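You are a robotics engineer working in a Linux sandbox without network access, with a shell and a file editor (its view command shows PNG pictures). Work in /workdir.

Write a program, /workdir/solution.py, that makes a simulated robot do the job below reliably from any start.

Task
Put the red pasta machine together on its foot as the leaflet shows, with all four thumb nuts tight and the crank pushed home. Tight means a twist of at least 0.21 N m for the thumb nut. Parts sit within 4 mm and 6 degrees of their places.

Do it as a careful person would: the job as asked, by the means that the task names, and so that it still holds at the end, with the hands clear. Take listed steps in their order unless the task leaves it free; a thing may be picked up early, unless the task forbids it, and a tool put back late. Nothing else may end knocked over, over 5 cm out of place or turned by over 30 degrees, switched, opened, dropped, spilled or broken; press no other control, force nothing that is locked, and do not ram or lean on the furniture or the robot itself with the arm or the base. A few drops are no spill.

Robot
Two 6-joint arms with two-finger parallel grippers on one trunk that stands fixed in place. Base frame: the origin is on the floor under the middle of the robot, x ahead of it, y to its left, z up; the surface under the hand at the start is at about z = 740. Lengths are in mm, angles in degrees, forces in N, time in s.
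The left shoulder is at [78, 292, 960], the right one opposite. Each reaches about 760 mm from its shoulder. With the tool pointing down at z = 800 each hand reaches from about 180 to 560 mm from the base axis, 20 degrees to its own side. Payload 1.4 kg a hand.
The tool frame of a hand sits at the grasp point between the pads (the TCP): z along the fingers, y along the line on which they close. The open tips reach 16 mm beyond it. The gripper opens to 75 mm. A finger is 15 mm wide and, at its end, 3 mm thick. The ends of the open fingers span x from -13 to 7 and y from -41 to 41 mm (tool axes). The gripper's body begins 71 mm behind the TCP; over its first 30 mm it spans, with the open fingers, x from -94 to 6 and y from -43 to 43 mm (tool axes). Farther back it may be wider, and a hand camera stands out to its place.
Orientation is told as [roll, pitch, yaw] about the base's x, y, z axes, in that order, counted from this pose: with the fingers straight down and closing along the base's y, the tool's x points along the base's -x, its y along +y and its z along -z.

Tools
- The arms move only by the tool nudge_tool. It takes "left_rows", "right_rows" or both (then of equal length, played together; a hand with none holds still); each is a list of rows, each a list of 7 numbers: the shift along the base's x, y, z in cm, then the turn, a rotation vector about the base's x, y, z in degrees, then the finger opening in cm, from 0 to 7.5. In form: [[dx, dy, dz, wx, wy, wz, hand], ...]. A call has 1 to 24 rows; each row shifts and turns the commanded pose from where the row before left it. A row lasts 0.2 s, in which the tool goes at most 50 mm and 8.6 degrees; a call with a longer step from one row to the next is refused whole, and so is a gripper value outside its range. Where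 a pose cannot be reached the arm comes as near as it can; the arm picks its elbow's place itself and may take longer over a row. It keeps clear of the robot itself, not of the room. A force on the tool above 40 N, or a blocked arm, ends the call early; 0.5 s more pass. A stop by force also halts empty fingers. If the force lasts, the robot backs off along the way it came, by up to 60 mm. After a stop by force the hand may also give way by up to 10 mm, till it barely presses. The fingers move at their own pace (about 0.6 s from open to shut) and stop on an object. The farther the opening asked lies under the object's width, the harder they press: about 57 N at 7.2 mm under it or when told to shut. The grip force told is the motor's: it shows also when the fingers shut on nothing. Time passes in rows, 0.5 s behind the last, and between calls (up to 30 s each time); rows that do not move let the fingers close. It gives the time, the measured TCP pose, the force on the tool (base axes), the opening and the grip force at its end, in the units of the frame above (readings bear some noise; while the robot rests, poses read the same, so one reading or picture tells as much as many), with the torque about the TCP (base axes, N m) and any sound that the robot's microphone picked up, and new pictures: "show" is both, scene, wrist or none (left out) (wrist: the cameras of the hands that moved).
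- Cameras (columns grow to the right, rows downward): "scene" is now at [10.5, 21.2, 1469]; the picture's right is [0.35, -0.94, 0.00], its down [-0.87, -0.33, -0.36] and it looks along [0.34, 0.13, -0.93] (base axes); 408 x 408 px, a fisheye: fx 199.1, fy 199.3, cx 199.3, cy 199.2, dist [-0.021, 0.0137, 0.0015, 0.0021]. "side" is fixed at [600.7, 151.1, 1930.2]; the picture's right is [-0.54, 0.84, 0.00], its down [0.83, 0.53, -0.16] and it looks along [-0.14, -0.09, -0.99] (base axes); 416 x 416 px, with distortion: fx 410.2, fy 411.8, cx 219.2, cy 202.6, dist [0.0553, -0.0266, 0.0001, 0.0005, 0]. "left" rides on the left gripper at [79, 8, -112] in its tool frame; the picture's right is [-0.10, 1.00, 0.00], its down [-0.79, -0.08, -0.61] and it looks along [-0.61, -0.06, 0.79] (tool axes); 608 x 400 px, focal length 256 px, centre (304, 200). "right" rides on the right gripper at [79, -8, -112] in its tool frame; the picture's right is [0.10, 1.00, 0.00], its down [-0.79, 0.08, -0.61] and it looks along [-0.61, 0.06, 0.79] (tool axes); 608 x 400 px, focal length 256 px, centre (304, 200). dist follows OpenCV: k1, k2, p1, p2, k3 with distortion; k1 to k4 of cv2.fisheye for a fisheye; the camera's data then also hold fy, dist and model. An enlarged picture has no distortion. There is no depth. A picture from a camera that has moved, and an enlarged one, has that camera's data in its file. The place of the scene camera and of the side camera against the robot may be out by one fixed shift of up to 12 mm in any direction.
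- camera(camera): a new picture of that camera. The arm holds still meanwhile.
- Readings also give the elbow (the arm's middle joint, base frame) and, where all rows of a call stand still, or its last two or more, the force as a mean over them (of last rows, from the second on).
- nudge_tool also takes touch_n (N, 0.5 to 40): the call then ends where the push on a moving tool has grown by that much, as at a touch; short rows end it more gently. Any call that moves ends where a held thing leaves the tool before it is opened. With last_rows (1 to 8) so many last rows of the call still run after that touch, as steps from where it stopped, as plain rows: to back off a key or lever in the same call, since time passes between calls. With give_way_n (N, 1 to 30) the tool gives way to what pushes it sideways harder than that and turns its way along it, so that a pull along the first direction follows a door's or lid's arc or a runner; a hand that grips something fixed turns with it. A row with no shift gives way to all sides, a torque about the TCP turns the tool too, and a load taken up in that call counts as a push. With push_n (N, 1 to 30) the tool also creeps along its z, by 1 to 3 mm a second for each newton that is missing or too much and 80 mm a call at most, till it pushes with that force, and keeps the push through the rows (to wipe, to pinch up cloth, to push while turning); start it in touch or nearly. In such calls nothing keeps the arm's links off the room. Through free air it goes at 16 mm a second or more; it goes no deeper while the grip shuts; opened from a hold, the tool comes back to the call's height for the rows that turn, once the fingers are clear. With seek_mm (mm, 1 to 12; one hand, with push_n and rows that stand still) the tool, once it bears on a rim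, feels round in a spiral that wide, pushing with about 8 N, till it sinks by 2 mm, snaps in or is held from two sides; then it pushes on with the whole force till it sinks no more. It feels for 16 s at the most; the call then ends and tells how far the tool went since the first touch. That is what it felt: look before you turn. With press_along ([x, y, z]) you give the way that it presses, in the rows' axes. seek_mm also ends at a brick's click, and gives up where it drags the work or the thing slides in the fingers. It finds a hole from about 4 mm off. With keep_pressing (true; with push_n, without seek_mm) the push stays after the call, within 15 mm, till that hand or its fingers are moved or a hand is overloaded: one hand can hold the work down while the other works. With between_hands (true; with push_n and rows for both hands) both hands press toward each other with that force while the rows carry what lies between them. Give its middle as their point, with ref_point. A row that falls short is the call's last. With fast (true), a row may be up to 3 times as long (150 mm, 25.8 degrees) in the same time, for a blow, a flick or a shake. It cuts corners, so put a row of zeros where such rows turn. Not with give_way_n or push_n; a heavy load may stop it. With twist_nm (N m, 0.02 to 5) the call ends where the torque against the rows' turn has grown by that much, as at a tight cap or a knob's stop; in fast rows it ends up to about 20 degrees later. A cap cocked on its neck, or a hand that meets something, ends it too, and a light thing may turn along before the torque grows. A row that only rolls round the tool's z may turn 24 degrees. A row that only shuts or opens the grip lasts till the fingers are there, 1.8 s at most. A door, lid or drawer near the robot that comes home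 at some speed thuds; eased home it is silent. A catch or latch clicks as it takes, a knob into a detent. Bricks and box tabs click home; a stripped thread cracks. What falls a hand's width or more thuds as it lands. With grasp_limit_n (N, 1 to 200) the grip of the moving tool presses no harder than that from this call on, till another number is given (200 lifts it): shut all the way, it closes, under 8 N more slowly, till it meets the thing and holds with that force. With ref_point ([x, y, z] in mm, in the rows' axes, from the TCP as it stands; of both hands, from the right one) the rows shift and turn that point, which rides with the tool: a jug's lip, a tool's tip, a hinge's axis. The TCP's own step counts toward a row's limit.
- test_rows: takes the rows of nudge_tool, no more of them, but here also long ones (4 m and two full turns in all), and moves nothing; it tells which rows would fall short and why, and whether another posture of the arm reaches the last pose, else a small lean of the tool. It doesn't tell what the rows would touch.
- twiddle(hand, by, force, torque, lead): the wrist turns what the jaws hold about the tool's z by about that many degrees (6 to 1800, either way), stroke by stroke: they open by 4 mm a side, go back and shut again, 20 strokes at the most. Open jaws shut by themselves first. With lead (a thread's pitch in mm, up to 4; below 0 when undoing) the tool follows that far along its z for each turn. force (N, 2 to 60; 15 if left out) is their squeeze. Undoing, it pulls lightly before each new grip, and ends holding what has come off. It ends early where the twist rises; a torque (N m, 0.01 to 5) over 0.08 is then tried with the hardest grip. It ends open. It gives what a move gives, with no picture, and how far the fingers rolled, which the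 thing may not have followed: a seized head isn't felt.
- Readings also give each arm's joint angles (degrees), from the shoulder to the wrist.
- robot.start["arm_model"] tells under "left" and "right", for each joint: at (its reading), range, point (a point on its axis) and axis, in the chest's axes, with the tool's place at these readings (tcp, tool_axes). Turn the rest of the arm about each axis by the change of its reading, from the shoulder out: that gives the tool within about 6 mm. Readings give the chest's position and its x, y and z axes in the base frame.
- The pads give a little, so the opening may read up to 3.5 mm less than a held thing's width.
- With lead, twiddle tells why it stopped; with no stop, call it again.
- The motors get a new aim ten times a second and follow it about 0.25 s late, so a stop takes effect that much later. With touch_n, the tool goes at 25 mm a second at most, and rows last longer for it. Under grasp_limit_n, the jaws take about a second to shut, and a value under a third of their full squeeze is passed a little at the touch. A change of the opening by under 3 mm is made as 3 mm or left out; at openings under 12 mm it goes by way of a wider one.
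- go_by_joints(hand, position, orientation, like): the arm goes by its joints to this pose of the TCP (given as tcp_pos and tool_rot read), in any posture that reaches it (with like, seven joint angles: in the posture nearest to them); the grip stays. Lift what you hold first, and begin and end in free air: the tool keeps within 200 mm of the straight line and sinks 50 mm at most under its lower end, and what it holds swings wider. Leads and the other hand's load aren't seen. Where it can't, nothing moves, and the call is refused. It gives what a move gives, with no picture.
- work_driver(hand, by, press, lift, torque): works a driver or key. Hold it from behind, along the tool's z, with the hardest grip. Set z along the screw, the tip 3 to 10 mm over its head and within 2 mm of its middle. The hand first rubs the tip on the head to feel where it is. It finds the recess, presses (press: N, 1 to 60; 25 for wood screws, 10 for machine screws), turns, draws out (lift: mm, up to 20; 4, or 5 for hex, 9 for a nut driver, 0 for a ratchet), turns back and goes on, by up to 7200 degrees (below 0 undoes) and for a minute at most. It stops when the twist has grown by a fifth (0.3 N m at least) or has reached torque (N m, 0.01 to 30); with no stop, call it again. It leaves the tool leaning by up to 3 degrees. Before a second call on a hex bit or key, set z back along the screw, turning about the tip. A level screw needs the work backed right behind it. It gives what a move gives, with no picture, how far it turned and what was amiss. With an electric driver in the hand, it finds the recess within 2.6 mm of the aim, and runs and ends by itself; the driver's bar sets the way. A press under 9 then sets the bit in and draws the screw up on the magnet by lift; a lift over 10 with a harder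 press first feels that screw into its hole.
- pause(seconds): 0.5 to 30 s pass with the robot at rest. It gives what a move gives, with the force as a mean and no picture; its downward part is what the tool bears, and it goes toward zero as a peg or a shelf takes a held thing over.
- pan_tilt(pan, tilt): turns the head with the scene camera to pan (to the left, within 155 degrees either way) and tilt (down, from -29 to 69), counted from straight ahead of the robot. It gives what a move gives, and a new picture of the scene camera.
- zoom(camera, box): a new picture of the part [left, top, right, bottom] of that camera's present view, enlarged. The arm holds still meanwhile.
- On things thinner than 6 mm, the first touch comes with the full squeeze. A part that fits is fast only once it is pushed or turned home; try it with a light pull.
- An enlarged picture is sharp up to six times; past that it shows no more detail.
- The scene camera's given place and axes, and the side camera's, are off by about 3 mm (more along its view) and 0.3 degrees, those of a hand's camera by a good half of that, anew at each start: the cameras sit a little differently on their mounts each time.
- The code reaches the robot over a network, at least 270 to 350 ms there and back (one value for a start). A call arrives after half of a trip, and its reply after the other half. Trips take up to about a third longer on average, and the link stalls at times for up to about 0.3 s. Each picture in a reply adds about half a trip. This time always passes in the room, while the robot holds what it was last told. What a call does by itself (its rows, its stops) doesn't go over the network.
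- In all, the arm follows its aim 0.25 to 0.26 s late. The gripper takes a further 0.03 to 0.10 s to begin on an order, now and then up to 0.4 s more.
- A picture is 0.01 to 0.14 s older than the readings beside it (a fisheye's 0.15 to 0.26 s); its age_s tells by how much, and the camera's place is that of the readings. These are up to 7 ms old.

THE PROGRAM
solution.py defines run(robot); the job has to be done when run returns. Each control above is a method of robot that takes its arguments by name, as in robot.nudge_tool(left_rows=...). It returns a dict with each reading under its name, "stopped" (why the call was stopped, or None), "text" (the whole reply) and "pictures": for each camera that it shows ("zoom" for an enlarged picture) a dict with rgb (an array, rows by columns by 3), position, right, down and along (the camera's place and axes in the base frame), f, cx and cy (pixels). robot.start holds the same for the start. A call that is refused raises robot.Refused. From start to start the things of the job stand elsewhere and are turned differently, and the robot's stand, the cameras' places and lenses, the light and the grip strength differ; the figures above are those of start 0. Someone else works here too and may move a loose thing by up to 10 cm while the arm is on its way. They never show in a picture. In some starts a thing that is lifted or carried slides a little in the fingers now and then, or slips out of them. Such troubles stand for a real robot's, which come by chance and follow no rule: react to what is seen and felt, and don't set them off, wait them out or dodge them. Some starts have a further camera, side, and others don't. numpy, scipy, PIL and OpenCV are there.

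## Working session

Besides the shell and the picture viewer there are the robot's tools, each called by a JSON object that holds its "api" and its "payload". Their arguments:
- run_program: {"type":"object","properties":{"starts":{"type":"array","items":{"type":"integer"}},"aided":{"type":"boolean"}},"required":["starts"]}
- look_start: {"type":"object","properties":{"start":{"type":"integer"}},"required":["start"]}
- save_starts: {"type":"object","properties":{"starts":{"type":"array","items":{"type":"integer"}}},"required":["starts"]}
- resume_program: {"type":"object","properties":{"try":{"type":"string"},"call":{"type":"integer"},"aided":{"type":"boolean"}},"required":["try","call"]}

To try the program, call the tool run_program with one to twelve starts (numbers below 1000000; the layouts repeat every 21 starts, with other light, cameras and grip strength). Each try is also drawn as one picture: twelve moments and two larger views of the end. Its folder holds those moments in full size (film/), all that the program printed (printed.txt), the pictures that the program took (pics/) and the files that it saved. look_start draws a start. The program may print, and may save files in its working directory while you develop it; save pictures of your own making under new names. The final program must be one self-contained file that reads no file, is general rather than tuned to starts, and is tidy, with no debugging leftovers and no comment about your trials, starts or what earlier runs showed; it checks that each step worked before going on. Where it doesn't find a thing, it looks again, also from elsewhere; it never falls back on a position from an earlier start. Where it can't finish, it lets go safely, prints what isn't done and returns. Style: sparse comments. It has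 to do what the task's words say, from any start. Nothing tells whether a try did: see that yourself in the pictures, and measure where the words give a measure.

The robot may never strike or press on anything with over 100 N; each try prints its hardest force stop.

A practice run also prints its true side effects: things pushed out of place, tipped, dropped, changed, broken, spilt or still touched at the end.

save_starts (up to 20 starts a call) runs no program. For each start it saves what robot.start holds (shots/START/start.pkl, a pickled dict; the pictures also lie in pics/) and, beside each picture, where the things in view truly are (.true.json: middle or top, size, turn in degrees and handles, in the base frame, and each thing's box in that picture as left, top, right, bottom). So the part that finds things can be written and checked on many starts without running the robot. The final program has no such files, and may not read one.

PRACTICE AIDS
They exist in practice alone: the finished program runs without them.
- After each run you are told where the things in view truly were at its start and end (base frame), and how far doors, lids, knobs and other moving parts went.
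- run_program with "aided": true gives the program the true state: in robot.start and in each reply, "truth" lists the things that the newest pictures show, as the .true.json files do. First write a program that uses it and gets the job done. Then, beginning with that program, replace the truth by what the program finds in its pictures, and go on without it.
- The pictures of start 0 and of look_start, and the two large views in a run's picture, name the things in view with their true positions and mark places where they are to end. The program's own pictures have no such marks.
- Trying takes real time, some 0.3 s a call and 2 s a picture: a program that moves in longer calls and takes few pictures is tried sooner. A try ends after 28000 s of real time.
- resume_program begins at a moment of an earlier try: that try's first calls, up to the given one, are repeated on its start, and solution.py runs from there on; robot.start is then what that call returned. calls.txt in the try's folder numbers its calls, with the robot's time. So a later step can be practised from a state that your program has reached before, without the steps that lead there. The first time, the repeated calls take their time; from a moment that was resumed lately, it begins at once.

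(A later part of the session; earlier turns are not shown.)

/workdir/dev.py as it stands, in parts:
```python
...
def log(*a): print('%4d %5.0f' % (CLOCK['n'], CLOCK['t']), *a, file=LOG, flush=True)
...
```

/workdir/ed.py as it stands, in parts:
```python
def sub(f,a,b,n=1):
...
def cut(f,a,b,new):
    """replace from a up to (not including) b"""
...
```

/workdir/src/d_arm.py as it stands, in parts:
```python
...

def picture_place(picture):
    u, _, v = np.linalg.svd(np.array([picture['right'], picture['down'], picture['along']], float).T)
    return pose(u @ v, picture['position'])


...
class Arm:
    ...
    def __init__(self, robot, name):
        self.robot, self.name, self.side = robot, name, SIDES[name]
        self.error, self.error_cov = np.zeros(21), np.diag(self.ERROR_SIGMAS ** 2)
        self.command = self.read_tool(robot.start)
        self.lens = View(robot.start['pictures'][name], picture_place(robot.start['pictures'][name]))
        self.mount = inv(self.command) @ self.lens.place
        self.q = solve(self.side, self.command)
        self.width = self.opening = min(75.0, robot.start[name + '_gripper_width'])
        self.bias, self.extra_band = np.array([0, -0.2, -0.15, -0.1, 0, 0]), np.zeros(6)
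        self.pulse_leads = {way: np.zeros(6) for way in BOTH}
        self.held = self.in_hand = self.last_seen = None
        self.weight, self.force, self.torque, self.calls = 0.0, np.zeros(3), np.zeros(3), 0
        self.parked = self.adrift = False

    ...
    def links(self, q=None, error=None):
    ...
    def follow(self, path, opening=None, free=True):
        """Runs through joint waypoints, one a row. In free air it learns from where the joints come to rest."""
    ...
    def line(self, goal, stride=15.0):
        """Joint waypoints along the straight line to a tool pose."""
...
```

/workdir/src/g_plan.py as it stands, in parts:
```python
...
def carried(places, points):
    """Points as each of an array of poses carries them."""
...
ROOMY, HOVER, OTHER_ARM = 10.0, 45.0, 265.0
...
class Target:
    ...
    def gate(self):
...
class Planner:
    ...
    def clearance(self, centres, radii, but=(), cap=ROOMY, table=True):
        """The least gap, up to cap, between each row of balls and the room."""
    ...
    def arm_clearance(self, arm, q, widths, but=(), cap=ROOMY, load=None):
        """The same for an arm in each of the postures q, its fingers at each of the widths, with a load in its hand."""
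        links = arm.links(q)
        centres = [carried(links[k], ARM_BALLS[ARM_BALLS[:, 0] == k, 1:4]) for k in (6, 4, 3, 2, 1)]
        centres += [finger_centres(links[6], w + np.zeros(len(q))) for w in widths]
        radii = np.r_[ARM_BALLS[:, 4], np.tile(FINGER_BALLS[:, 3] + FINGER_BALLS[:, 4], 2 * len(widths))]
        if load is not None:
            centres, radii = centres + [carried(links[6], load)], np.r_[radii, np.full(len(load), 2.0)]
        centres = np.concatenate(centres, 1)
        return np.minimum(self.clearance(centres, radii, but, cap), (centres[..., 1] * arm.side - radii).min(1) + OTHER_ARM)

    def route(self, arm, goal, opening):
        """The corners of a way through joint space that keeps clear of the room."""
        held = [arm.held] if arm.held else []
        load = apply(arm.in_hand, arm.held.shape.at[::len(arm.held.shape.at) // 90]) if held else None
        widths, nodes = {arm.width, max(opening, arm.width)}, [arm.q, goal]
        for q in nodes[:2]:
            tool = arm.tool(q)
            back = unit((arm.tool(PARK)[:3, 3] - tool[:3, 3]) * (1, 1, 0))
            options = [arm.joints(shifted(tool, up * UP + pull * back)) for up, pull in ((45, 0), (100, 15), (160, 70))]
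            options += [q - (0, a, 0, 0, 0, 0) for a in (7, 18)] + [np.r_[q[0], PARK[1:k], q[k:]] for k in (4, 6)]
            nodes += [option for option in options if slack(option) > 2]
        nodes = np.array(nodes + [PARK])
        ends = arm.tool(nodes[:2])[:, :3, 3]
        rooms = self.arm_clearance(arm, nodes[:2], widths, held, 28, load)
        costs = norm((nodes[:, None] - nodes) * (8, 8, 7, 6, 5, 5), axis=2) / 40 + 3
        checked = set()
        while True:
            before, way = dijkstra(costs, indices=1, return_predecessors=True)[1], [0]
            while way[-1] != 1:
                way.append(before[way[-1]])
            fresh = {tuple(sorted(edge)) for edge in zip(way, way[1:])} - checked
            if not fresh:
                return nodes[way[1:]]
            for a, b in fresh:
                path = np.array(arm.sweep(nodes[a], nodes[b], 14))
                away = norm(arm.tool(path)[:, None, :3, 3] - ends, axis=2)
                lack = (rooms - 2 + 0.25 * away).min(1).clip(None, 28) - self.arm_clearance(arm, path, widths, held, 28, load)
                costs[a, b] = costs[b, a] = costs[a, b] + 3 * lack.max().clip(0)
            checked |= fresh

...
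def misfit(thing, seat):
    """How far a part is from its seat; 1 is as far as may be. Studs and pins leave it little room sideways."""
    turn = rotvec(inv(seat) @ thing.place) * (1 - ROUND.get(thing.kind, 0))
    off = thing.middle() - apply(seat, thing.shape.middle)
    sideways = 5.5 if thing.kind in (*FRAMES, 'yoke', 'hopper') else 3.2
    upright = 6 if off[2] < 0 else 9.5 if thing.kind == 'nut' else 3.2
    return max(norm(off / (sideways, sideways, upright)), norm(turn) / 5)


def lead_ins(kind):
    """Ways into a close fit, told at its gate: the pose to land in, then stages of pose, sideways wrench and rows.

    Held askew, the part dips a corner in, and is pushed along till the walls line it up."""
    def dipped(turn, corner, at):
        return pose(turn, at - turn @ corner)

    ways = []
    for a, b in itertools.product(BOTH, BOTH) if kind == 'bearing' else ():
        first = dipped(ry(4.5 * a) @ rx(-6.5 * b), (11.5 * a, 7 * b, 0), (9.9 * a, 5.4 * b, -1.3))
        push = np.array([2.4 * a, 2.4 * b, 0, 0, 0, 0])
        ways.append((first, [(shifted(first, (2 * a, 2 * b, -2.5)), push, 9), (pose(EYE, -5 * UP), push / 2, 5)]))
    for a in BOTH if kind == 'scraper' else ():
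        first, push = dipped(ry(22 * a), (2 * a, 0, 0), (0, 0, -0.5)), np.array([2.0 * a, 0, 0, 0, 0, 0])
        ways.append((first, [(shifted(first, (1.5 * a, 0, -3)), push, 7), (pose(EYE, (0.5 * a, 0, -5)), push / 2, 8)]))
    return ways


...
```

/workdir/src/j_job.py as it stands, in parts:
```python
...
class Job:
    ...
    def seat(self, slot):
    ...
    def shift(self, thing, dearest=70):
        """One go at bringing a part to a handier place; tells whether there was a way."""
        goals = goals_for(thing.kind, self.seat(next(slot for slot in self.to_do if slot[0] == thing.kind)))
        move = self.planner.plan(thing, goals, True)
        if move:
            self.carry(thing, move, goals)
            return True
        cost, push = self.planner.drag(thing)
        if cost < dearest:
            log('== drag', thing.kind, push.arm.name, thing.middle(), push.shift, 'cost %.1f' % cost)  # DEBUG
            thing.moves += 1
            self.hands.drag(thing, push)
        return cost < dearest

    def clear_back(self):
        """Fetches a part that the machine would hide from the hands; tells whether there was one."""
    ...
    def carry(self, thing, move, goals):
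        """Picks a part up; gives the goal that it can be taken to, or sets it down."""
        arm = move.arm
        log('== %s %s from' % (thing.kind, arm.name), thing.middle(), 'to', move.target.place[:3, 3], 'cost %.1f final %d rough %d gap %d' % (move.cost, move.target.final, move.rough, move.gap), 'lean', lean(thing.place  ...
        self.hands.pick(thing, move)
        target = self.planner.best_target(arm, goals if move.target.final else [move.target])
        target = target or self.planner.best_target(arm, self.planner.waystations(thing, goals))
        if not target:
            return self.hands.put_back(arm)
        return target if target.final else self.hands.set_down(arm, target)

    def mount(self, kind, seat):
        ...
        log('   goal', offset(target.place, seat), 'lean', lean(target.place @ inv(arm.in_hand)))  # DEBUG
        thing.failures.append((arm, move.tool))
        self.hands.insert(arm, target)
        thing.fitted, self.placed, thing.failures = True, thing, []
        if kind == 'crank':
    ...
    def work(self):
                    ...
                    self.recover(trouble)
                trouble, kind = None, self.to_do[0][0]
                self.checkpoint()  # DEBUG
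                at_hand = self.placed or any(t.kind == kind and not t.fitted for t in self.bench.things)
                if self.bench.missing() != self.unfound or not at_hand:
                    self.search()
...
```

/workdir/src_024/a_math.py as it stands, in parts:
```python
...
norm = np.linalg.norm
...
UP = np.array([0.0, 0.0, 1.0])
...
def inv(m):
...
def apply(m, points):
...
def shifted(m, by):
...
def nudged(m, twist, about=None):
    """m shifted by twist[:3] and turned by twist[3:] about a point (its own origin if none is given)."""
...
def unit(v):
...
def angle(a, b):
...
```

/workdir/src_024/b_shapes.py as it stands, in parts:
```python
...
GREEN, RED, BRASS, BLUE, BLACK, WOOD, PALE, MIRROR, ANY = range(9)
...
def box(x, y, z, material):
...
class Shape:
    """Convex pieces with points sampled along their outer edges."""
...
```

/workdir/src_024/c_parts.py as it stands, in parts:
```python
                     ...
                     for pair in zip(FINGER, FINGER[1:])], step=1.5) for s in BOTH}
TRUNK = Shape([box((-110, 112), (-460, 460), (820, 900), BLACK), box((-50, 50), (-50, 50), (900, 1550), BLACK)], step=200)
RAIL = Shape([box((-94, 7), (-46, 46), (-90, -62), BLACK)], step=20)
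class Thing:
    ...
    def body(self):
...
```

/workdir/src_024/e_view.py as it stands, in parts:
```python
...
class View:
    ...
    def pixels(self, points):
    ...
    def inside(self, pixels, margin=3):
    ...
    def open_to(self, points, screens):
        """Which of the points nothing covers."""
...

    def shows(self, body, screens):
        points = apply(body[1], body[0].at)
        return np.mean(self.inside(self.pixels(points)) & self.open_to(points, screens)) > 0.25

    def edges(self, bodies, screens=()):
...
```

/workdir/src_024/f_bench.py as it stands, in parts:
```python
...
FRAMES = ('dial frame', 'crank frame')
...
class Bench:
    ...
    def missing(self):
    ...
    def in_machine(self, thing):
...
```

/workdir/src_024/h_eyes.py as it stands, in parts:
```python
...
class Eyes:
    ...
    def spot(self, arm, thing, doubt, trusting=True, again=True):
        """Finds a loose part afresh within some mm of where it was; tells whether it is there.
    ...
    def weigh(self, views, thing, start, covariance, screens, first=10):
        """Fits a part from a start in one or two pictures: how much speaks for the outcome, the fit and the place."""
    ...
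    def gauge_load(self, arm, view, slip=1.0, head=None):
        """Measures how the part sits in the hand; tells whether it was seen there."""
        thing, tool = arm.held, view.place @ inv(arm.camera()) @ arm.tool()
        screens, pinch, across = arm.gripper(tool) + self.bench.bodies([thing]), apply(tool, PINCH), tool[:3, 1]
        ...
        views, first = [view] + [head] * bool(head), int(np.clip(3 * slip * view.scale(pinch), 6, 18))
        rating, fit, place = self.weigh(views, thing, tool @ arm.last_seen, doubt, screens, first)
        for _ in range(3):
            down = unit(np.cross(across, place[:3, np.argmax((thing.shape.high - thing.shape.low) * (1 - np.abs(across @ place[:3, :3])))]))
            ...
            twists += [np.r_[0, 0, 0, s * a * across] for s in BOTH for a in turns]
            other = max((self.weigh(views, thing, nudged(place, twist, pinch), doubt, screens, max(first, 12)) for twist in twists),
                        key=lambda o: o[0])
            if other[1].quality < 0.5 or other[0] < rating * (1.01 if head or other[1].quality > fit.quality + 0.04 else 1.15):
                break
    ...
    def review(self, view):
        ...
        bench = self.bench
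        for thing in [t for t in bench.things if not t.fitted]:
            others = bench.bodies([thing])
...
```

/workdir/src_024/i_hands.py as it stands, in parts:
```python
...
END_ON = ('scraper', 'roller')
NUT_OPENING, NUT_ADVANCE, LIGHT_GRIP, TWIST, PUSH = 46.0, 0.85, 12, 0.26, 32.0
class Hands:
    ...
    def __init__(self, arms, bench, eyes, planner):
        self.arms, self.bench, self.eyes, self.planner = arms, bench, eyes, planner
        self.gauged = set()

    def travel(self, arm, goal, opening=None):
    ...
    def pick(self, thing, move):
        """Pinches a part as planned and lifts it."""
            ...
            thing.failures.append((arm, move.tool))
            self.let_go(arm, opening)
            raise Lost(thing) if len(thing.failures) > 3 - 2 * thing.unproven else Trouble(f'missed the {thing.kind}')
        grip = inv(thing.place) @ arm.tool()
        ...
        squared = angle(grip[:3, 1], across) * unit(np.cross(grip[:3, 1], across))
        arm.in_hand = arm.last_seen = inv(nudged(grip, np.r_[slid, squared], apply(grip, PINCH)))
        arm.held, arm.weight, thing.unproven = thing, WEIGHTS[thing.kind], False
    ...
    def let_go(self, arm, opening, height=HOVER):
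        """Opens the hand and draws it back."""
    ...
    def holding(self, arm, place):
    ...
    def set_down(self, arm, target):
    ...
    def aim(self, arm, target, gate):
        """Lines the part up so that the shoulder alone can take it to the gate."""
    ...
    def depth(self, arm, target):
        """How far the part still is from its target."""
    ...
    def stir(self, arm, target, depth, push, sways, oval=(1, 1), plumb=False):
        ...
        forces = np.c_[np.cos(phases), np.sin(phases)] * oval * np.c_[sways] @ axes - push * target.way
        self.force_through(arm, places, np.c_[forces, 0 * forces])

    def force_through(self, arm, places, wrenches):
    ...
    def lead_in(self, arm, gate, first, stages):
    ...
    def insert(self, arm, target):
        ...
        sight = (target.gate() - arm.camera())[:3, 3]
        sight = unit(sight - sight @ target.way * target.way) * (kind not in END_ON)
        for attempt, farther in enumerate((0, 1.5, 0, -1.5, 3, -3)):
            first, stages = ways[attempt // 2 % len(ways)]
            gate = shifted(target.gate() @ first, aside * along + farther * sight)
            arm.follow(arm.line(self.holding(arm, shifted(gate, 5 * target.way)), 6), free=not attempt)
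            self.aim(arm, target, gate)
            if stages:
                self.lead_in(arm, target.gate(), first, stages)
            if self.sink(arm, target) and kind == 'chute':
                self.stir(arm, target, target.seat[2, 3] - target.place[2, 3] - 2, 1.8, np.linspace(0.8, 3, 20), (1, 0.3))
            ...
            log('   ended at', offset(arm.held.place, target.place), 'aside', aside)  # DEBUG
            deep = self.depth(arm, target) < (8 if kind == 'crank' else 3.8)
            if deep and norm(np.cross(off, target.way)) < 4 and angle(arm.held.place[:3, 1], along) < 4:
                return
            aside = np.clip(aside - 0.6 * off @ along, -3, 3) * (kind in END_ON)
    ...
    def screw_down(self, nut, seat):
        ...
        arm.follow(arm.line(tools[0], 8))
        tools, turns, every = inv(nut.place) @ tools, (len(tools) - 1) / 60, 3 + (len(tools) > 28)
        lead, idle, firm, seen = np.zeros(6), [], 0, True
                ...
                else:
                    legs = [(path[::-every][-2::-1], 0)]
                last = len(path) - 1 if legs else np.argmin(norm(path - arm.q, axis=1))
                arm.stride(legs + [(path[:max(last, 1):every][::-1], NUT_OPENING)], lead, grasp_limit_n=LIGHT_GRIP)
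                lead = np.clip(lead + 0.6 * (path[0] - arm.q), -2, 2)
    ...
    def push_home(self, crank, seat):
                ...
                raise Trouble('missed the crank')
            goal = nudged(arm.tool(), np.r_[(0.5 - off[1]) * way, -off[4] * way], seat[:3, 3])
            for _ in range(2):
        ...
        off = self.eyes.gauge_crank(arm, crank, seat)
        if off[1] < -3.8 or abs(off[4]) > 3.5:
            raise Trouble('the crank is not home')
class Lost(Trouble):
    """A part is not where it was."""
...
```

```bash
cd /workdir && python - <<'E'
from ed import *
# hidden loads, first grip as a further start
sub('e_', '''    def shows(self, body, screens):
        points = apply(body[1], body[0].at)
        return np.mean(self.inside(self.pixels(points)) & self.open_to(points, screens)) > 0.25
''', '''    def shows(self, body, screens, share=0.25):
        points = apply(body[1], body[0].at)
        return np.mean(self.inside(self.pixels(points)) & self.open_to(points, screens)) > share
''')
sub('h_', '''tells whether it was seen there."""
        thing, tool''', '''tells whether it is there, as far as can be seen."""
        thing, tool''')
sub('h_', '''        rating, fit, place = self.weigh(views, thing, tool @ arm.last_seen, doubt, screens, first)
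''', '''        if not any(view.shows((thing.shape, tool @ arm.last_seen), screens, 0.1) for view in views):
            log('     load hidden')  # DEBUG
            return True
        rating, fit, place = self.weigh(views, thing, tool @ arm.last_seen, doubt, screens, first)
''')
sub('h_', '''            other = max((self.weigh(views, thing, nudged(place, twist, pinch), doubt, screens, max(first, 12)) for twist in twists),
                        key=lambda o: o[0])
''', '''            starts = [nudged(place, twist, pinch) for twist in twists] + [tool @ arm.as_taken]
            other = max((self.weigh(views, thing, start, doubt, screens, max(first, 12)) for start in starts), key=lambda o: o[0])
''')
sub('d_', "self.held = self.in_hand = self.last_seen = None", "self.held = self.in_hand = self.last_seen = self.as_taken = None")
sub('i_', "arm.in_hand = arm.last_seen = inv(nudged(", "arm.in_hand = arm.last_seen = arm.as_taken = inv(nudged(")
# look after setting down
sub('i_', '''        thing.moves += 1

    def put_back''', '''        thing.moves += 1
        if not self.eyes.spot(arm, thing, 5):
            raise Lost(thing)

    def put_back''')
# failures
sub('i_', '''            thing.failures.append((arm, move.tool))
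            self.let_go(arm, opening)
''', '''            self.let_go(arm, opening)
''')
sub('j_', '''        self.hands.pick(thing, move)
        target = self.planner.best''', '''        thing.failures.append((arm, move.tool))
        self.hands.pick(thing, move)
        target = self.planner.best''')
sub('j_', '''        return target if target.final else self.hands.set_down(arm, target)
''', '''        if target.final:
            return target
        self.hands.set_down(arm, target)
        thing.failures.pop()
''')
sub('j_', '''        thing.failures.append((arm, move.tool))
        self.hands.insert''', '''        self.hands.insert''')
sub('j_', "if self.bench.missing() != self.unfound or not at_hand:", "if self.bench.missing() != self.unfound or not at_hand or puzzled:")
sub('j_', "                trouble, kind = None, self.to_do[0][0]\n", "                trouble, puzzled, kind = None, trouble and setbacks > 3 and not self.placed, self.to_do[0][0]\n")
sub('h_', "for thing in [t for t in bench.things if not t.fitted]:", "for thing in [t for t in bench.things if not t.fitted and not bench.in_machine(t)]:")
sub('c_', "TRUNK = Shape([box((-110, 112), (-460, 460), (820, 900), BLACK), box((-50, 50), (-50, 50), (900, 1550), BLACK)], step=200)",
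 "TRUNK = Shape([box((-110, 166), (-460, 460), (780, 848), BLACK), box((-110, 112), (-460, 460), (848, 900), BLACK),\n               box((-50, 50), (-50, 50), (900, 1550), BLACK)], step=200)")
# route
cut('g_', "        if load is not None:\n", "    def route", '''        centres = np.concatenate(centres, 1)
        room = np.minimum(self.clearance(centres, radii, but, cap), (centres[..., 1] * arm.side - radii).min(1) + OTHER_ARM)
        return room if load is None else np.minimum(room, self.clearance(carried(links[6], load), 2.0, but, cap))

''')
sub('g_', '''                lack = (rooms - 2 + 0.25 * away).min(1).clip(None, 28) - self.arm_clearance(arm, path, widths, held, 28, load)
''', '''                wanted = np.maximum(rooms + 0.25 * away, np.minimum(rooms + away - 20, 8)).min(1).clip(None, 30) - 2
                lack = wanted - self.arm_clearance(arm, path, widths, held, 28, load)
''')
# paced strokes
sub('d_', "def picture_place(picture):", '''def paced(path):
    """Waypoints along a path of postures, as far apart as the joints go briskly in a row, and closer at its ends."""
    gone = np.cumsum(np.abs(np.diff(path, axis=0, prepend=path[:1]) / (8, 9, 14, 16, 20, 22)).max(1))
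    count = int(gone[-1]) + 1
    return np.array([np.interp(np.r_[np.arange(count) + 0.5, count] / count * gone[-1], gone, joint) for joint in path.T]).T


def picture_place(picture):''')
sub('i_', "tools, turns, every = inv(nut.place) @ tools, (len(tools) - 1) / 60, 3 + (len(tools) > 28)", "tools, turns = inv(nut.place) @ tools, (len(tools) - 1) / 60")
sub('i_', "legs = [(path[::-every][-2::-1], 0)]", "legs = [(paced(path), 0)]")
sub('i_', "[(path[:max(last, 1):every][::-1], NUT_OPENING)]", "[(paced(path[last::-1]), NUT_OPENING)]")
# misfit
cut('g_', "    sideways = 5.5", "def lead_ins", '''    sideways = 5.5 if thing.kind in (*FRAMES, 'yoke', 'hopper') else 3.4
    return max(norm(off[:2]) / sideways, off[2] / (9.5 if thing.kind == 'nut' else 4.3), -off[2] / 6, norm(turn) / 5)


''')
# crank
sub('i_', "        self.gauged = set()\n", "        self.gauged, self.crank_drift = set(), 0.0\n")
sub('i_', "-off[4] * way], seat[:3, 3])", "-(off[4] + self.crank_drift) * way], seat[:3, 3])")
sub('i_', '''        if off[1] < -3.8 or''', '''        self.crank_drift = np.clip(self.crank_drift + 0.4 * off[4], -6, 6)
        if off[1] < -3.8 or''')
# long parts
sub('i_', '''        self.force_through(arm, places, np.c_[forces, 0 * forces])
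''', '''        twists = 0.11 * sways * np.sin(phases / 2) * (arm.held.kind == 'scraper' and sways[-1] > 1.5 and oval[0] == 1)
        self.force_through(arm, places, np.c_[forces, np.outer(twists, UP)])
''')
sub('i_', '''        sight = unit(sight - sight @ target.way * target.way) * (kind not in END_ON)
''', '''        doubtful = np.r_[0, 0, 0, 0.3 * UP] if kind in END_ON else np.r_[unit(sight - sight @ target.way * target.way), 0, 0, 0]
''')
sub('i_', '''            gate = shifted(target.gate() @ first, aside * along + farther * sight)
            arm.follow(arm.line(self.holding(arm, shifted(gate, 5 * target.way)), 6), free=not attempt)
            self.aim(arm, target, gate)
            if stages:
                self.lead_in(arm, target.gate(), first, stages)
''', '''            gate = nudged(target.gate(), farther * doubtful)
            arm.follow(arm.line(self.holding(arm, shifted(gate @ first, aside * along + 5 * target.way)), 6), free=not attempt)
            self.aim(arm, target, shifted(gate @ first, aside * along))
            if stages:
                self.lead_in(arm, gate, first, stages)
''')
sub('i_', '''            deep = self.depth(arm, target) < (8 if kind == 'crank' else 3.8)
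            if deep and norm(np.cross(off, target.way)) < 4 and angle(arm.held.place[:3, 1], along) < 4:
''', '''            deep, sideways = self.depth(arm, target) < (8 if kind == 'crank' else 4.3), np.cross(off, target.way)
            if deep and norm(sideways @ along if kind in END_ON else sideways) < 4 and angle(arm.held.place[:3, 1], along) < 4:
''')
E
grep -n "def nudged" -A8 src/a_math.py; grep -n "def apply" -A3 src/a_math.py; grep -n "Lost" src/j_job.py
```

```text
59:def nudged(m, twist, about=None):
60-    """m shifted by twist[:3] and turned by twist[3:] about a point (its own origin if none is given)."""
61-    about = m[:3, 3] if about is None else about
62-    turn = rot(twist[3:])
63-    return pose(turn @ m[:3, :3], about + turn @ (m[:3, 3] - about) + twist[:3])
64-
65-
66-def offset(a, b):
67-    """The twist that takes pose b to pose a."""
51:def apply(m, points):
52-    return np.asarray(points, float) @ m[:3, :3].T + m[:3, 3]
53-
54-
145:        if isinstance(trouble, Lost):
```

```bash
cd /workdir; ls; wc -l src/*.py; cat full.sh mk.sh
```

```text
b1.py
base0.py
base1.py
bundle.py
dev.py
dev0.py
e.py
e1.py
e2.py
e3.py
e4.py
e7.py
e9.py
ed.py
err.pkl
err1.py
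err2.py
err3.py
err3f.py
err4.py
fit0.py
fit1.py
fit2.py
fit3.py
fit4.py
fm.py
footfit.pkl
footfit2.pkl
fr1.py
fr2.py
fr3.py
full.sh
g1.py
g2.py
kin.py
kin0.py
lg.sh
lib.py
mk.sh
models0.py
mont.py
o1.txt
o2.txt
ov.sh
pics
runs
s1.txt
s2.txt
setup.json
shots
solution.py
src
src_014
src_015
src_017
src_018
src_019
src_020
src_021
src_022
src_023
src_024
src_old
src_topdrag
st.py
start0
sv
t.py
t_ab.py
t_anchor.py
t_back.py
t_behind.py
t_bias.py
t_body.py
t_cal.py
t_dirs.py
t_drag.py
t_fetch.py
t_first.py
t_fr.py
t_l10.py
t_load.py
t_low.py
t_map.py
t_mock.py
t_mv.py
t_peck.py
t_plan.py
t_reach.py
t_slide.py
t_spot.py
t_survey.py
t_time.py
t_top.py
t_tr.py
t_unp.py
t_yoke.py
truth.py
v
x1.py
x2.py
   102 src/a_math.py
    92 src/b_shapes.py
   120 src/c_parts.py
   345 src/d_arm.py
   239 src/e_view.py
   261 src/f_bench.py
   571 src/g_plan.py
   288 src/h_eyes.py
   470 src/i_hands.py
   192 src/j_job.py
  2680 total
./mk.sh '{"secs":5200,"troubles":25}'
#!/bin/bash
# usage: mk.sh '{"until":10}' [extra.py]
cd /workdir; echo "${1:-{\}}" > setup.json; cat src/*.py dev.py $2 > solution.py; python -c "import ast;ast.parse(open('solution.py').read())"; python -m pyflakes solution.py 2>/dev/null | grep -v 'redefinition\|imported but' | head
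```

```bash
cd /workdir; cat src/j_job.py
```

```text
# ---------------------------------------------------------------- the job

# Where a hand looks round from, and how it is turned there.
LOOKOUTS = [((520, 270, 910), -55), ((330, 170, 1010), -45), ((400, 300, 1000), 10)]


class Job:
    def __init__(self, robot):
        self.bench, self.arms = Bench(), [Arm(robot, name) for name in SIDES]
        self.eyes, self.planner = Eyes(robot, self.bench, self.arms), Planner(self.bench, self.arms)
        self.hands = Hands(self.arms, self.bench, self.eyes, self.planner)
        self.to_do, self.placed, self.unfound = [slot for step in STEPS for slot in step], None, []

    def begin(self):
        for arm in self.arms:
            lifted = np.r_[0.7 * arm.q[0], PARK[1:]]
            arm.follow(arm.sweep(arm.q, lifted) + arm.sweep(lifted, ALOFT))
            arm.parked = True
        self.eyes.survey()

    def seat(self, slot):
        return self.bench.foot.place @ pose(rz(slot[2]), slot[1])

    def shift(self, thing, dearest=70):
        """One go at bringing a part to a handier place; tells whether there was a way."""
        goals = goals_for(thing.kind, self.seat(next(slot for slot in self.to_do if slot[0] == thing.kind)))
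        move = self.planner.plan(thing, goals, True)
        if move:
            self.carry(thing, move, goals)
            return True
        cost, push = self.planner.drag(thing)
        if cost < dearest:
            log('== drag', thing.kind, push.arm.name, thing.middle(), push.shift, 'cost %.1f' % cost)  # DEBUG
            thing.moves += 1
            self.hands.drag(thing, push)
        return cost < dearest

    def clear_back(self):
        """Fetches a part that the machine would hide from the hands; tells whether there was one."""
        for thing in self.bench.things:
            x, y, _ = apply(inv(self.bench.foot.place), thing.middle())
            if x > 50 and abs(y) < 170 and thing.kind not in FRAMES and thing.moves < 12:
                if np.isinf(self.planner.hardship(thing, thing.place)) and self.fetch([thing]):
                    return True
        return False

    def fetch(self, things):
        """One go at bringing one of these parts within reach, if need be by moving its neighbours away."""
        loose = [t for t in self.bench.things if not t.fitted and not self.bench.in_machine(t)]
        things = [t for t in things if t in loose]
        gaps = {other: min(t.shape.distance(apply(inv(t.place) @ other.place, other.shape.at)).min() for t in things)
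                for other in loose if things and other not in things and not other.moves}
        neighbours = sorted((other for other in gaps if gaps[other] < 125), key=gaps.get)
        return any(self.shift(t) for t in things + neighbours) or any(self.shift(t, np.inf) for t in things)

    def carry(self, thing, move, goals):
        """Picks a part up; gives the goal that it can be taken to, or sets it down."""
        arm = move.arm
        log('== %s %s from' % (thing.kind, arm.name), thing.middle(), 'to', move.target.place[:3, 3], 'cost %.1f final %d rough %d gap %d' % (move.cost, move.target.final, move.rough, move.gap), 'lean', lean(thing.place @ move.tool), lean(move.target.place @ move.grip), 'slant', rotvec(inv(move.grip) @ move.tool).round(), 'pinch', apply(move.grip, PINCH), move.grip[:3, 1])  # DEBUG
        thing.failures.append((arm, move.tool))
        self.hands.pick(thing, move)
        target = self.planner.best_target(arm, goals if move.target.final else [move.target])
        target = target or self.planner.best_target(arm, self.planner.waystations(thing, goals))
        if not target:
            return self.hands.put_back(arm)
        if target.final:
            return target
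        self.hands.set_down(arm, target)
        thing.failures.pop()

    def mount(self, kind, seat):
        """One go at bringing a part of this kind to its seat or nearer to it."""
        goals, things = goals_for(kind, seat), [t for t in self.bench.things if t.kind == kind and not t.fitted]
        for thing, goal in itertools.product(filter(self.bench.in_machine, things), goals):
            if misfit(thing, goal.seat) < 1:
                thing.place, thing.fitted, self.placed = shifted(goal.seat, 6 * UP * (kind == 'nut')), True, thing
                return
        plans = [plan for plan in ((self.planner.plan(t, goals), t) for t in things) if plan[0]]
        if not plans:
            if self.fetch(things):
                return
            raise Trouble(f'no {kind} can be reached')
        move, thing = min(plans, key=lambda plan: plan[0].cost + 6 * (not plan[0].target.final))
        arm, target = move.arm, self.carry(thing, move, goals)
        if not target:
            return
        log('   goal', offset(target.place, seat), 'lean', lean(target.place @ inv(arm.in_hand)))  # DEBUG
        self.hands.insert(arm, target)
        thing.fitted, self.placed, thing.failures = True, thing, []
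        if kind == 'crank':
            self.hands.swing_down(arm, seat)
        self.hands.let_go(arm, self.hands.release_opening(arm))
        if kind not in ('nut', 'crank') and not self.eyes.check_seat(arm, thing, target.seat):
            self.placed = None
            raise Trouble(f'the {kind} does not sit right')

    def step(self, slot):
        """One go at a step of the leaflet; tells whether it is done."""
        kind, seat = slot[0], self.seat(slot)
        if not any(t.fitted for t in self.bench.things) and self.clear_back():
            return False
        if not self.placed:
            self.mount(kind, seat)
            if self.placed and kind in ('nut', 'crank'): self.checkpoint()  # DEBUG
        if not self.placed:
            return False
        if kind == 'nut':
            self.hands.screw_down(self.placed, seat)
        if kind == 'crank':
            self.hands.push_home(self.placed, seat)
        self.placed = None
        return True

    def search(self):
        """Looks for the missing parts from the head, then through the hands' cameras."""
        for arm in self.arms:
            if np.abs(arm.q - ALOFT).max() > 12:
                self.hands.travel(arm, ALOFT)
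        self.eyes.look_over()
        for arm, (at, yaw) in itertools.product(self.arms, LOOKOUTS):
            if self.bench.missing():
                self.hands.gauge(arm)
                self.hands.travel(arm, arm.joints(pose(rz(yaw * arm.side) @ ry(-15) @ DOWN, np.multiply(at, (1, arm.side, 1)))))
                self.eyes.look_round(arm)
        self.unfound = self.bench.missing()
        if self.unfound:
            self.bench.phantoms = []

    def empty_hands(self, trouble=None):
        for arm in self.arms:
            thing = arm.held
            if thing and thing.fitted:
                self.hands.let_go(arm, arm.width + 16)
            elif thing and (isinstance(trouble, Slipped) or arm.width < 1):
                place = thing.place
                self.hands.let_go(arm, max(arm.opening, 30))
                if not self.eyes.find_fallen(arm, thing, place):
                    self.bench.things.remove(thing)
            elif thing:
                self.hands.put_back(arm)

    def recover(self, trouble):
        if isinstance(trouble, Lost):
            self.bench.things.remove(trouble.thing)
            self.bench.phantoms += [trouble.thing] * trouble.thing.unproven
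            self.placed = None
        self.empty_hands(trouble)

    def work(self):
        trouble, setbacks = None, 0
        while self.to_do and setbacks < 30:
            try:
                if trouble:
                    self.recover(trouble)
                trouble, puzzled, kind = None, trouble and setbacks > 3 and not self.placed, self.to_do[0][0]
                self.checkpoint()  # DEBUG
                at_hand = self.placed or any(t.kind == kind and not t.fitted for t in self.bench.things)
                if self.bench.missing() != self.unfound or not at_hand or puzzled:
                    self.search()
                setbacks += 0.5
                if self.step(self.to_do[0]):
                    self.to_do, setbacks = self.to_do[1:], 0
            except Exception as error:
                if isinstance(error, Done): raise  # DEBUG
                trouble, setbacks = error, setbacks + 1
                log('TROUBLE', error if isinstance(error, Trouble) else traceback.format_exc())  # DEBUG
                self.troubles = getattr(self, 'troubles', 0) + 1  # DEBUG
                if self.troubles > SETUP.get('troubles', 4): raise  # DEBUG
        if self.to_do:
            raise trouble or Trouble(f'no headway with the {self.to_do[0][0]}')

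    def finish(self):
        """Leaves the hands empty and clear."""
        for arm in self.arms:
            for action in (self.empty_hands, lambda: self.hands.travel(arm, PARK)):
                try:
                    action()
                except Exception as error:
                    print(f'The {arm.name} hand could not be cleared: {error}')


def run(robot):
    job = Job(robot)
    try:
        job.begin()
        job.work()
    except Exception as error:
        print(f'Stopped: {error}')
    job.finish()
    print('Not done: ' + ', '.join(kind for kind, _, _ in job.to_do) if job.to_do else 'The pasta machine is put together.')
```

```bash
cd /workdir; sed -n 1,250p src/i_hands.py
```

```text
# ---------------------------------------------------------------- handling

WEIGHTS = {'dial frame': 3.0, 'crank frame': 3.0, 'chute': 1.0, 'scraper': 0.1, 'bearing': 0.2, 'roller': 1.2,
           'yoke': 0.5, 'nut': 0.1, 'hopper': 0.5, 'crank': 0.5}
# The hand's camera sees these along their length, so the head's has to help.
END_ON = ('scraper', 'roller')
NUT_OPENING, NUT_ADVANCE, LIGHT_GRIP, TWIST, PUSH = 46.0, 0.85, 12, 0.26, 32.0


class Hands:
    """Fetches parts, carries them and sets them down or in."""

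    def __init__(self, arms, bench, eyes, planner):
        self.arms, self.bench, self.eyes, self.planner = arms, bench, eyes, planner
        self.gauged, self.crank_drift = set(), 0.0

    def travel(self, arm, goal, opening=None):
        if slack(goal) < 0:
            raise Trouble('out of reach')
        for other in self.arms:
            if other is not arm and not other.parked:
                arm.parked = True
                self.travel(other, PARK)
        if arm.adrift or arm.calls > 12 and not arm.held:
            arm.reset_command()
        opening = arm.opening if opening is None else opening
        path = [arm.q]
        for corner in self.planner.route(arm, goal, opening):
            path += arm.sweep(path[-1], corner, 30 if arm.held else 42)
            path[-1:] = [(path[-2] + 3 * corner) / 4, corner]
        arm.follow(path[1:], opening)
        arm.parked = goal is PARK or goal is ALOFT
        arm.pulse_leads = {way: lead / 2 for way, lead in arm.pulse_leads.items()}
        log('  travel', arm.name, len(path), 'rows; miss', arm.q - goal, arm.tool()[:3, 3] - arm.tool(goal)[:3, 3], 'bias', arm.bias)  # DEBUG

    def gauge(self, arm):
        """Learns an arm's errors from pictures of its fingers and of the foot."""
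        if arm in self.gauged:
            return
        s, middle, good = arm.side, self.bench.foot.place[:3, 3], 0
        for k, (at, lean, yaw) in enumerate((((-115, 120, 192), 10, 10), ((-85, 90, 182), 25, -70), ((-65, 60, 192), 30, 60))):
            tool = pose(rz(-35 * s) @ ry(-lean) @ rz(yaw * s) @ DOWN, middle + np.array(at) * (1, s, 1))
            self.travel(arm, arm.joints(tool), 75)
            if k == 0:
                self.eyes.gauge_fingers(arm, self.eyes.look(arm, apply(arm.tool(), [(0, -42, 16), (0, 42, 16), (0, 0, -30)]), 8))
            good += self.eyes.anchor(arm, self.eyes.look(arm))
        if good < 2:
            raise Trouble(f'the {arm.name} hand does not see the foot')
        self.gauged.add(arm)

    def pick(self, thing, move):
        """Pinches a part as planned and lifts it."""
        arm, opening = move.arm, np.clip(move.span + 2 * move.gap, 12, 75)
        self.gauge(arm)
        tool = thing.place @ move.tool
        self.travel(arm, arm.joints(shifted(tool, HOVER * way_out(tool))), opening)
        kind, was = thing.kind, thing.place
        if not self.eyes.spot(arm, thing, 5):
            raise Lost(thing)
        if thing.kind != kind or norm(offset(thing.place, was)[3:]) > 25:
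            raise Trouble(f'the {kind} is not as it seemed')
        tool = thing.place @ move.tool
        arm.follow(arm.line(shifted(tool, 14 * way_out(tool)), 10))
        self.eyes.spot(arm, thing, 2)
        tool = thing.place @ move.tool
        grazing = (apply(tool, LOWEST)[:, 2] - self.bench.floor(apply(tool, LOWEST))).min() < 3
        for height, tolerance in ((14, (4, 0.4 * move.gap, 5, 3, 4, 3)), (2 * grazing, (1.8, 0.4 * move.gap, 1.5, 3, 4, 3))):
            goal = shifted(tool, height * way_out(tool))
            if height < 14:
                arm.follow(arm.line(goal, 8), free=not grazing)
            arm.trim(goal, apply(goal, PINCH), np.kron(np.eye(2), goal[:3, :3].T) / np.c_[list(tolerance)], 2)
            log('   at', height, 'miss in tool', np.kron(np.eye(2), goal[:3, :3].T) @ offset(arm.tool(), goal))  # DEBUG
        if grazing:
            arm.press(arm.line(shifted(tool, -1.5 * UP))[-1:] * 2, [np.zeros(6)] * 2, PINCH)
            log('   grazed at', offset(arm.tool(), tool))  # DEBUG
        for _ in range(2):
            above = (apply(arm.tool(), PINCH) - apply(tool, PINCH))[2]
            if above > 3:
                arm.dip(above, PINCH, 0.5)
                log('   dipped from', above, 'to', offset(arm.tool(), tool))  # DEBUG
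        arm.grip(0)
        log('   width', arm.width, 'of', move.width)  # DEBUG
        if not max(move.width - 5, 1) < arm.width < move.span + 3:
            self.let_go(arm, opening)
            raise Lost(thing) if len(thing.failures) > 3 - 2 * thing.unproven else Trouble(f'missed the {thing.kind}')
        grip = inv(thing.place) @ arm.tool()
        slid = move.tool[:3, 1] @ (apply(move.tool, PINCH) - apply(grip, PINCH)) * move.tool[:3, 1]
        share = np.clip((arm.width - move.width) / (move.span - move.width + 1e-6), 0, 1)
        across = unit(share * move.tool[:3, 1] + (1 - share) * move.grip[:3, 1])
        squared = angle(grip[:3, 1], across) * unit(np.cross(grip[:3, 1], across))
        arm.in_hand = arm.last_seen = arm.as_taken = inv(nudged(grip, np.r_[slid, squared], apply(grip, PINCH)))
        arm.held, arm.weight, thing.unproven = thing, WEIGHTS[thing.kind], False
        arm.follow(arm.line(shifted(arm.tool(), HOVER * way_out(arm.tool())), 12))
        view = self.eyes.look(arm, apply(thing.place, thing.shape.corners), 12 + norm(squared) / 2)
        if not self.eyes.gauge_load(arm, view, 1.5 + norm(squared) / 25):
            raise Trouble(f'the {thing.kind} is not seen in the hand')

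    def drag(self, thing, push):
        """Pushes a part over the table."""
        arm, way, was = push.arm, unit(push.shift), thing.middle()
        self.gauge(arm)
        self.travel(arm, arm.joints(shifted(push.tool, 40 * UP)), push.width)
        for doubt, height in ((5, 20), (2, 0)):
            if not self.eyes.spot(arm, thing, doubt) and doubt == 5:
                raise Lost(thing)
            options = self.planner.pushes(thing, way, [arm], push.tool)
            if not options or norm(thing.middle() - was) > 25:
                raise Trouble(f'the {thing.kind} is not as it seemed')
            push = min(options, key=lambda other: other.cost + norm(other.shift - push.shift) / 3)
            log('   touch %.1f' % push.cost, thing.middle(), push.normal, push.width, push.shift)  # DEBUG
            start = shifted(push.tool, height * UP - 4 * push.normal)
            if norm(offset(start, arm.tool())[3:]) > 6:
                self.travel(arm, arm.joints(shifted(start, 20 * UP)), push.width)
            arm.follow(arm.line(start, 8), push.width)
        _, _, tool, normal, _, shift = push
        arm.trim(start, apply(start, PINCH), np.diag([0.5, 0.5, 0.5, 0.1, 0.1, 0.1]), 2)
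        log('   above', offset(arm.tool(), start), 'lean', lean(tool), arm.q)  # DEBUG
        gone = np.r_[0, 1, 2.5, np.arange(5, norm(shift) + 4, 5.0)]
        path = arm.joints(np.array([shifted(tool, far * way - min(far / 2, 3) * UP - max(3 - far, 0) * normal) for far in gone]))
        if slack(path).min() < -1:
            raise Trouble('out of reach')
        arm.press(path, np.outer(np.minimum(gone / 10, 1), np.r_[0.4 * (way - UP), 0, 0, 0]), (0, 0, 10))
        log('   dragged', offset(arm.tool(), tool), 'of', shift, arm.force)  # DEBUG
        thing.place, thing.upset = shifted(thing.place, (arm.tool()[:3, 3] - tool[:3, 3]) * (1, 1, 0)), True
        arm.follow(arm.line(shifted(arm.tool(), 36 * UP), 8), free=False)
        if not self.eyes.spot(arm, thing, 8, False):
            self.bench.things.remove(thing)

    def let_go(self, arm, opening, height=HOVER):
        """Opens the hand and draws it back."""
        arm.held, arm.weight = None, 0.0
        arm.grip(opening)
        tool = arm.tool()
        paths = [arm.joints(np.array([shifted(tool, far * way) for far in np.linspace(0, height, 6)[1:]]))
                 for way in (way_out(tool), unit(way_out(tool) - tool[:3, 2]), -tool[:3, 2])]
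        paths = [path for path in paths if slack(path).min() > min(2, slack(arm.q) - 0.5)]
        arm.follow(paths[0] if paths else arm.sweep(arm.q, arm.q - (0, height / 8, 0, 0, 0, 0), 10))

    def release_opening(self, arm):
        """How wide the fingers have room to open."""
        for gap in (9, 6, 4):
            width = np.clip(arm.width + 2 * gap + 2, 12, 75)
            tips = finger_centres(arm.tool()[None], np.array([width]))
            if self.planner.clearance(tips, np.tile(FINGER_BALLS[:, 3], 2), [arm.held], 3, False)[0] > 1:
                break
        return width

    def holding(self, arm, place):
        return place @ inv(arm.in_hand)

    def set_down(self, arm, target):
        thing = arm.held
        self.travel(arm, arm.joints(self.holding(arm, shifted(target.place, target.entry * UP))))
        self.eyes.gauge_load(arm, self.eyes.look(arm, apply(thing.place, thing.shape.corners), 12))
        self.stir(arm, target, -5, 0.5, np.zeros(7))
        for _ in range(3):
            depth = self.depth(arm, target)
            if depth > -2.5:
                break
            self.stir(arm, target, depth - 7, 0.5, np.zeros(3))
        log('   set down at', offset(thing.place, target.place))  # DEBUG
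        if self.depth(arm, target) > 15:
            raise Trouble(f'the {thing.kind} does not reach the table')
        self.let_go(arm, self.release_opening(arm))
        thing.place = self.bench.rested(thing.shape, levelled(thing), thing.middle())
        thing.moves += 1
        if not self.eyes.spot(arm, thing, 5):
            raise Lost(thing)

    def put_back(self, arm):
        """Draws the part in the hand out of wherever it is, and sets it down on a free spot."""
        thing = arm.held
        if self.planner.clearance(apply(thing.place, thing.shape.at)[None], 0, [thing], table=False)[0] < 4:
            top = self.bench.foot.place[2, 3] + STUD_TOP + 15 - apply(thing.place, thing.shape.corners)[:, 2].min()
            arm.follow(arm.line(shifted(arm.tool(), np.clip(top, 10, 125) * UP), 8), free=False)
        usual = [nearest_rest(thing), RESTS[thing.kind][0]]
        hanging = [ry(-lean) @ DOWN @ arm.in_hand[:3, :3] for lean in (0, 25)]
        for rests, count, leeway in ((usual, 140, 1), (usual, 2000, 3), (hanging, 2000, 3), (hanging, 2000, 12)):
            spot = self.planner.best_target(arm, self.planner.spots(thing, rests, count), leeway)
            if spot:
                thing.upset = rests is hanging
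                return self.set_down(arm, spot)
        raise Trouble(f'there is no place to set the {thing.kind} down')

    def watch(self, arm, target, margin):
        """Sets the arm's error and the part's place in the hand right, by a picture of the part and its seat."""
        thing = arm.held
        gate = shifted(target.gate(), -4 * target.way)
        view = self.eyes.look(arm, np.vstack([apply(p, thing.shape.corners) for p in (thing.place, gate)]), margin)
        head = self.eyes.anchor(arm, view) and thing.kind in END_ON and self.eyes.glance(thing.middle())
        if not self.eyes.gauge_load(arm, view, 1.0, head):
            raise Trouble(f'the {thing.kind} is not seen in the hand')

    def aim(self, arm, target, gate):
        """Lines the part up so that the shoulder alone can take it to the gate."""
        weights = np.diag(1 / np.array(GATES[arm.held.kind][1]))
        for look in range(3):
            self.watch(arm, target, 22)
            for pulses in range(3):
                step, miss = arm.correction(self.holding(arm, gate), gate[:3, 3], weights, later=[1])
                step[1] = 0 if 0.2 < step[1] < 1.3 else step[1] - 0.6
                log('    aim', offset(arm.held.place, gate), 'miss %.1f' % miss)  # DEBUG
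                if miss < 1 + 0.2 * look and not step[1] or not step.any():
                    break
                arm.pulse(step)
            if pulses < 2:
                break
        if arm.held.kind in ROUND:
            target.adopt(arm.held.place, ROUND[arm.held.kind])

    def depth(self, arm, target):
        """How far the part still is from its target."""
        return (arm.held.place[:3, 3] - target.place[:3, 3]) @ target.way

    def stir(self, arm, target, depth, push, sways, oval=(1, 1), plumb=False):
        """Presses the part toward a depth, while a sideways force of the given sizes goes round an oval."""
        now = self.depth(arm, target)
        line = shifted(arm.held.place, -now * target.way) if plumb else target.place
        places = [shifted(line, d * target.way) for d in np.linspace(now, depth, len(sways) + 1)[1:]]
        if sways[-1] > 1.5:
            places = places[-1:] * len(places)
        first = self.bench.foot.place[:3, 0]
        axes, phases = np.array([first, np.cross(target.way, first)]), np.arange(len(sways)) * np.pi / 4
        forces = np.c_[np.cos(phases), np.sin(phases)] * oval * np.c_[sways] @ axes - push * target.way
        twists = 0.11 * sways * np.sin(phases / 2) * (arm.held.kind == 'scraper' and sways[-1] > 1.5 and oval[0] == 1)
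        self.force_through(arm, places, np.c_[forces, np.outer(twists, UP)])

    def force_through(self, arm, places, wrenches):
        path = arm.joints(self.holding(arm, np.array(places)))
        if slack(path).min() < -1:
            raise Trouble('out of reach')
        arm.press(path, wrenches, arm.in_hand[:3, 3])

    def sink(self, arm, target):
        """Lowers the part to its target, feeling round wherever it sticks; tells whether it has got there."""
        narrows, ovals = map(np.array, zip(*GATES[arm.held.kind][0].items()))
        narrows = narrows - norm(target.place[:3, 3] - target.seat[:3, 3])
        stuck = 0
        while stuck < 3:
            depth = self.depth(arm, target)
            if depth < 1.2 or stuck and depth < min(4, narrows[narrows > 0].min() - 2):
                return True
            if stuck:
                stop, oval = depth - 3.5, ovals[np.argmin(np.abs(narrows - depth))]
                self.stir(arm, target, stop, 1.8, np.linspace(0.4, 1.6, 22) + 0.8 * stuck, oval)
            else:
                stop = max(*(narrows[narrows < depth + 2] - 4), depth - 28, -2.5)
                plumb = depth > narrows.max() and target.way[2] > 0.9
```

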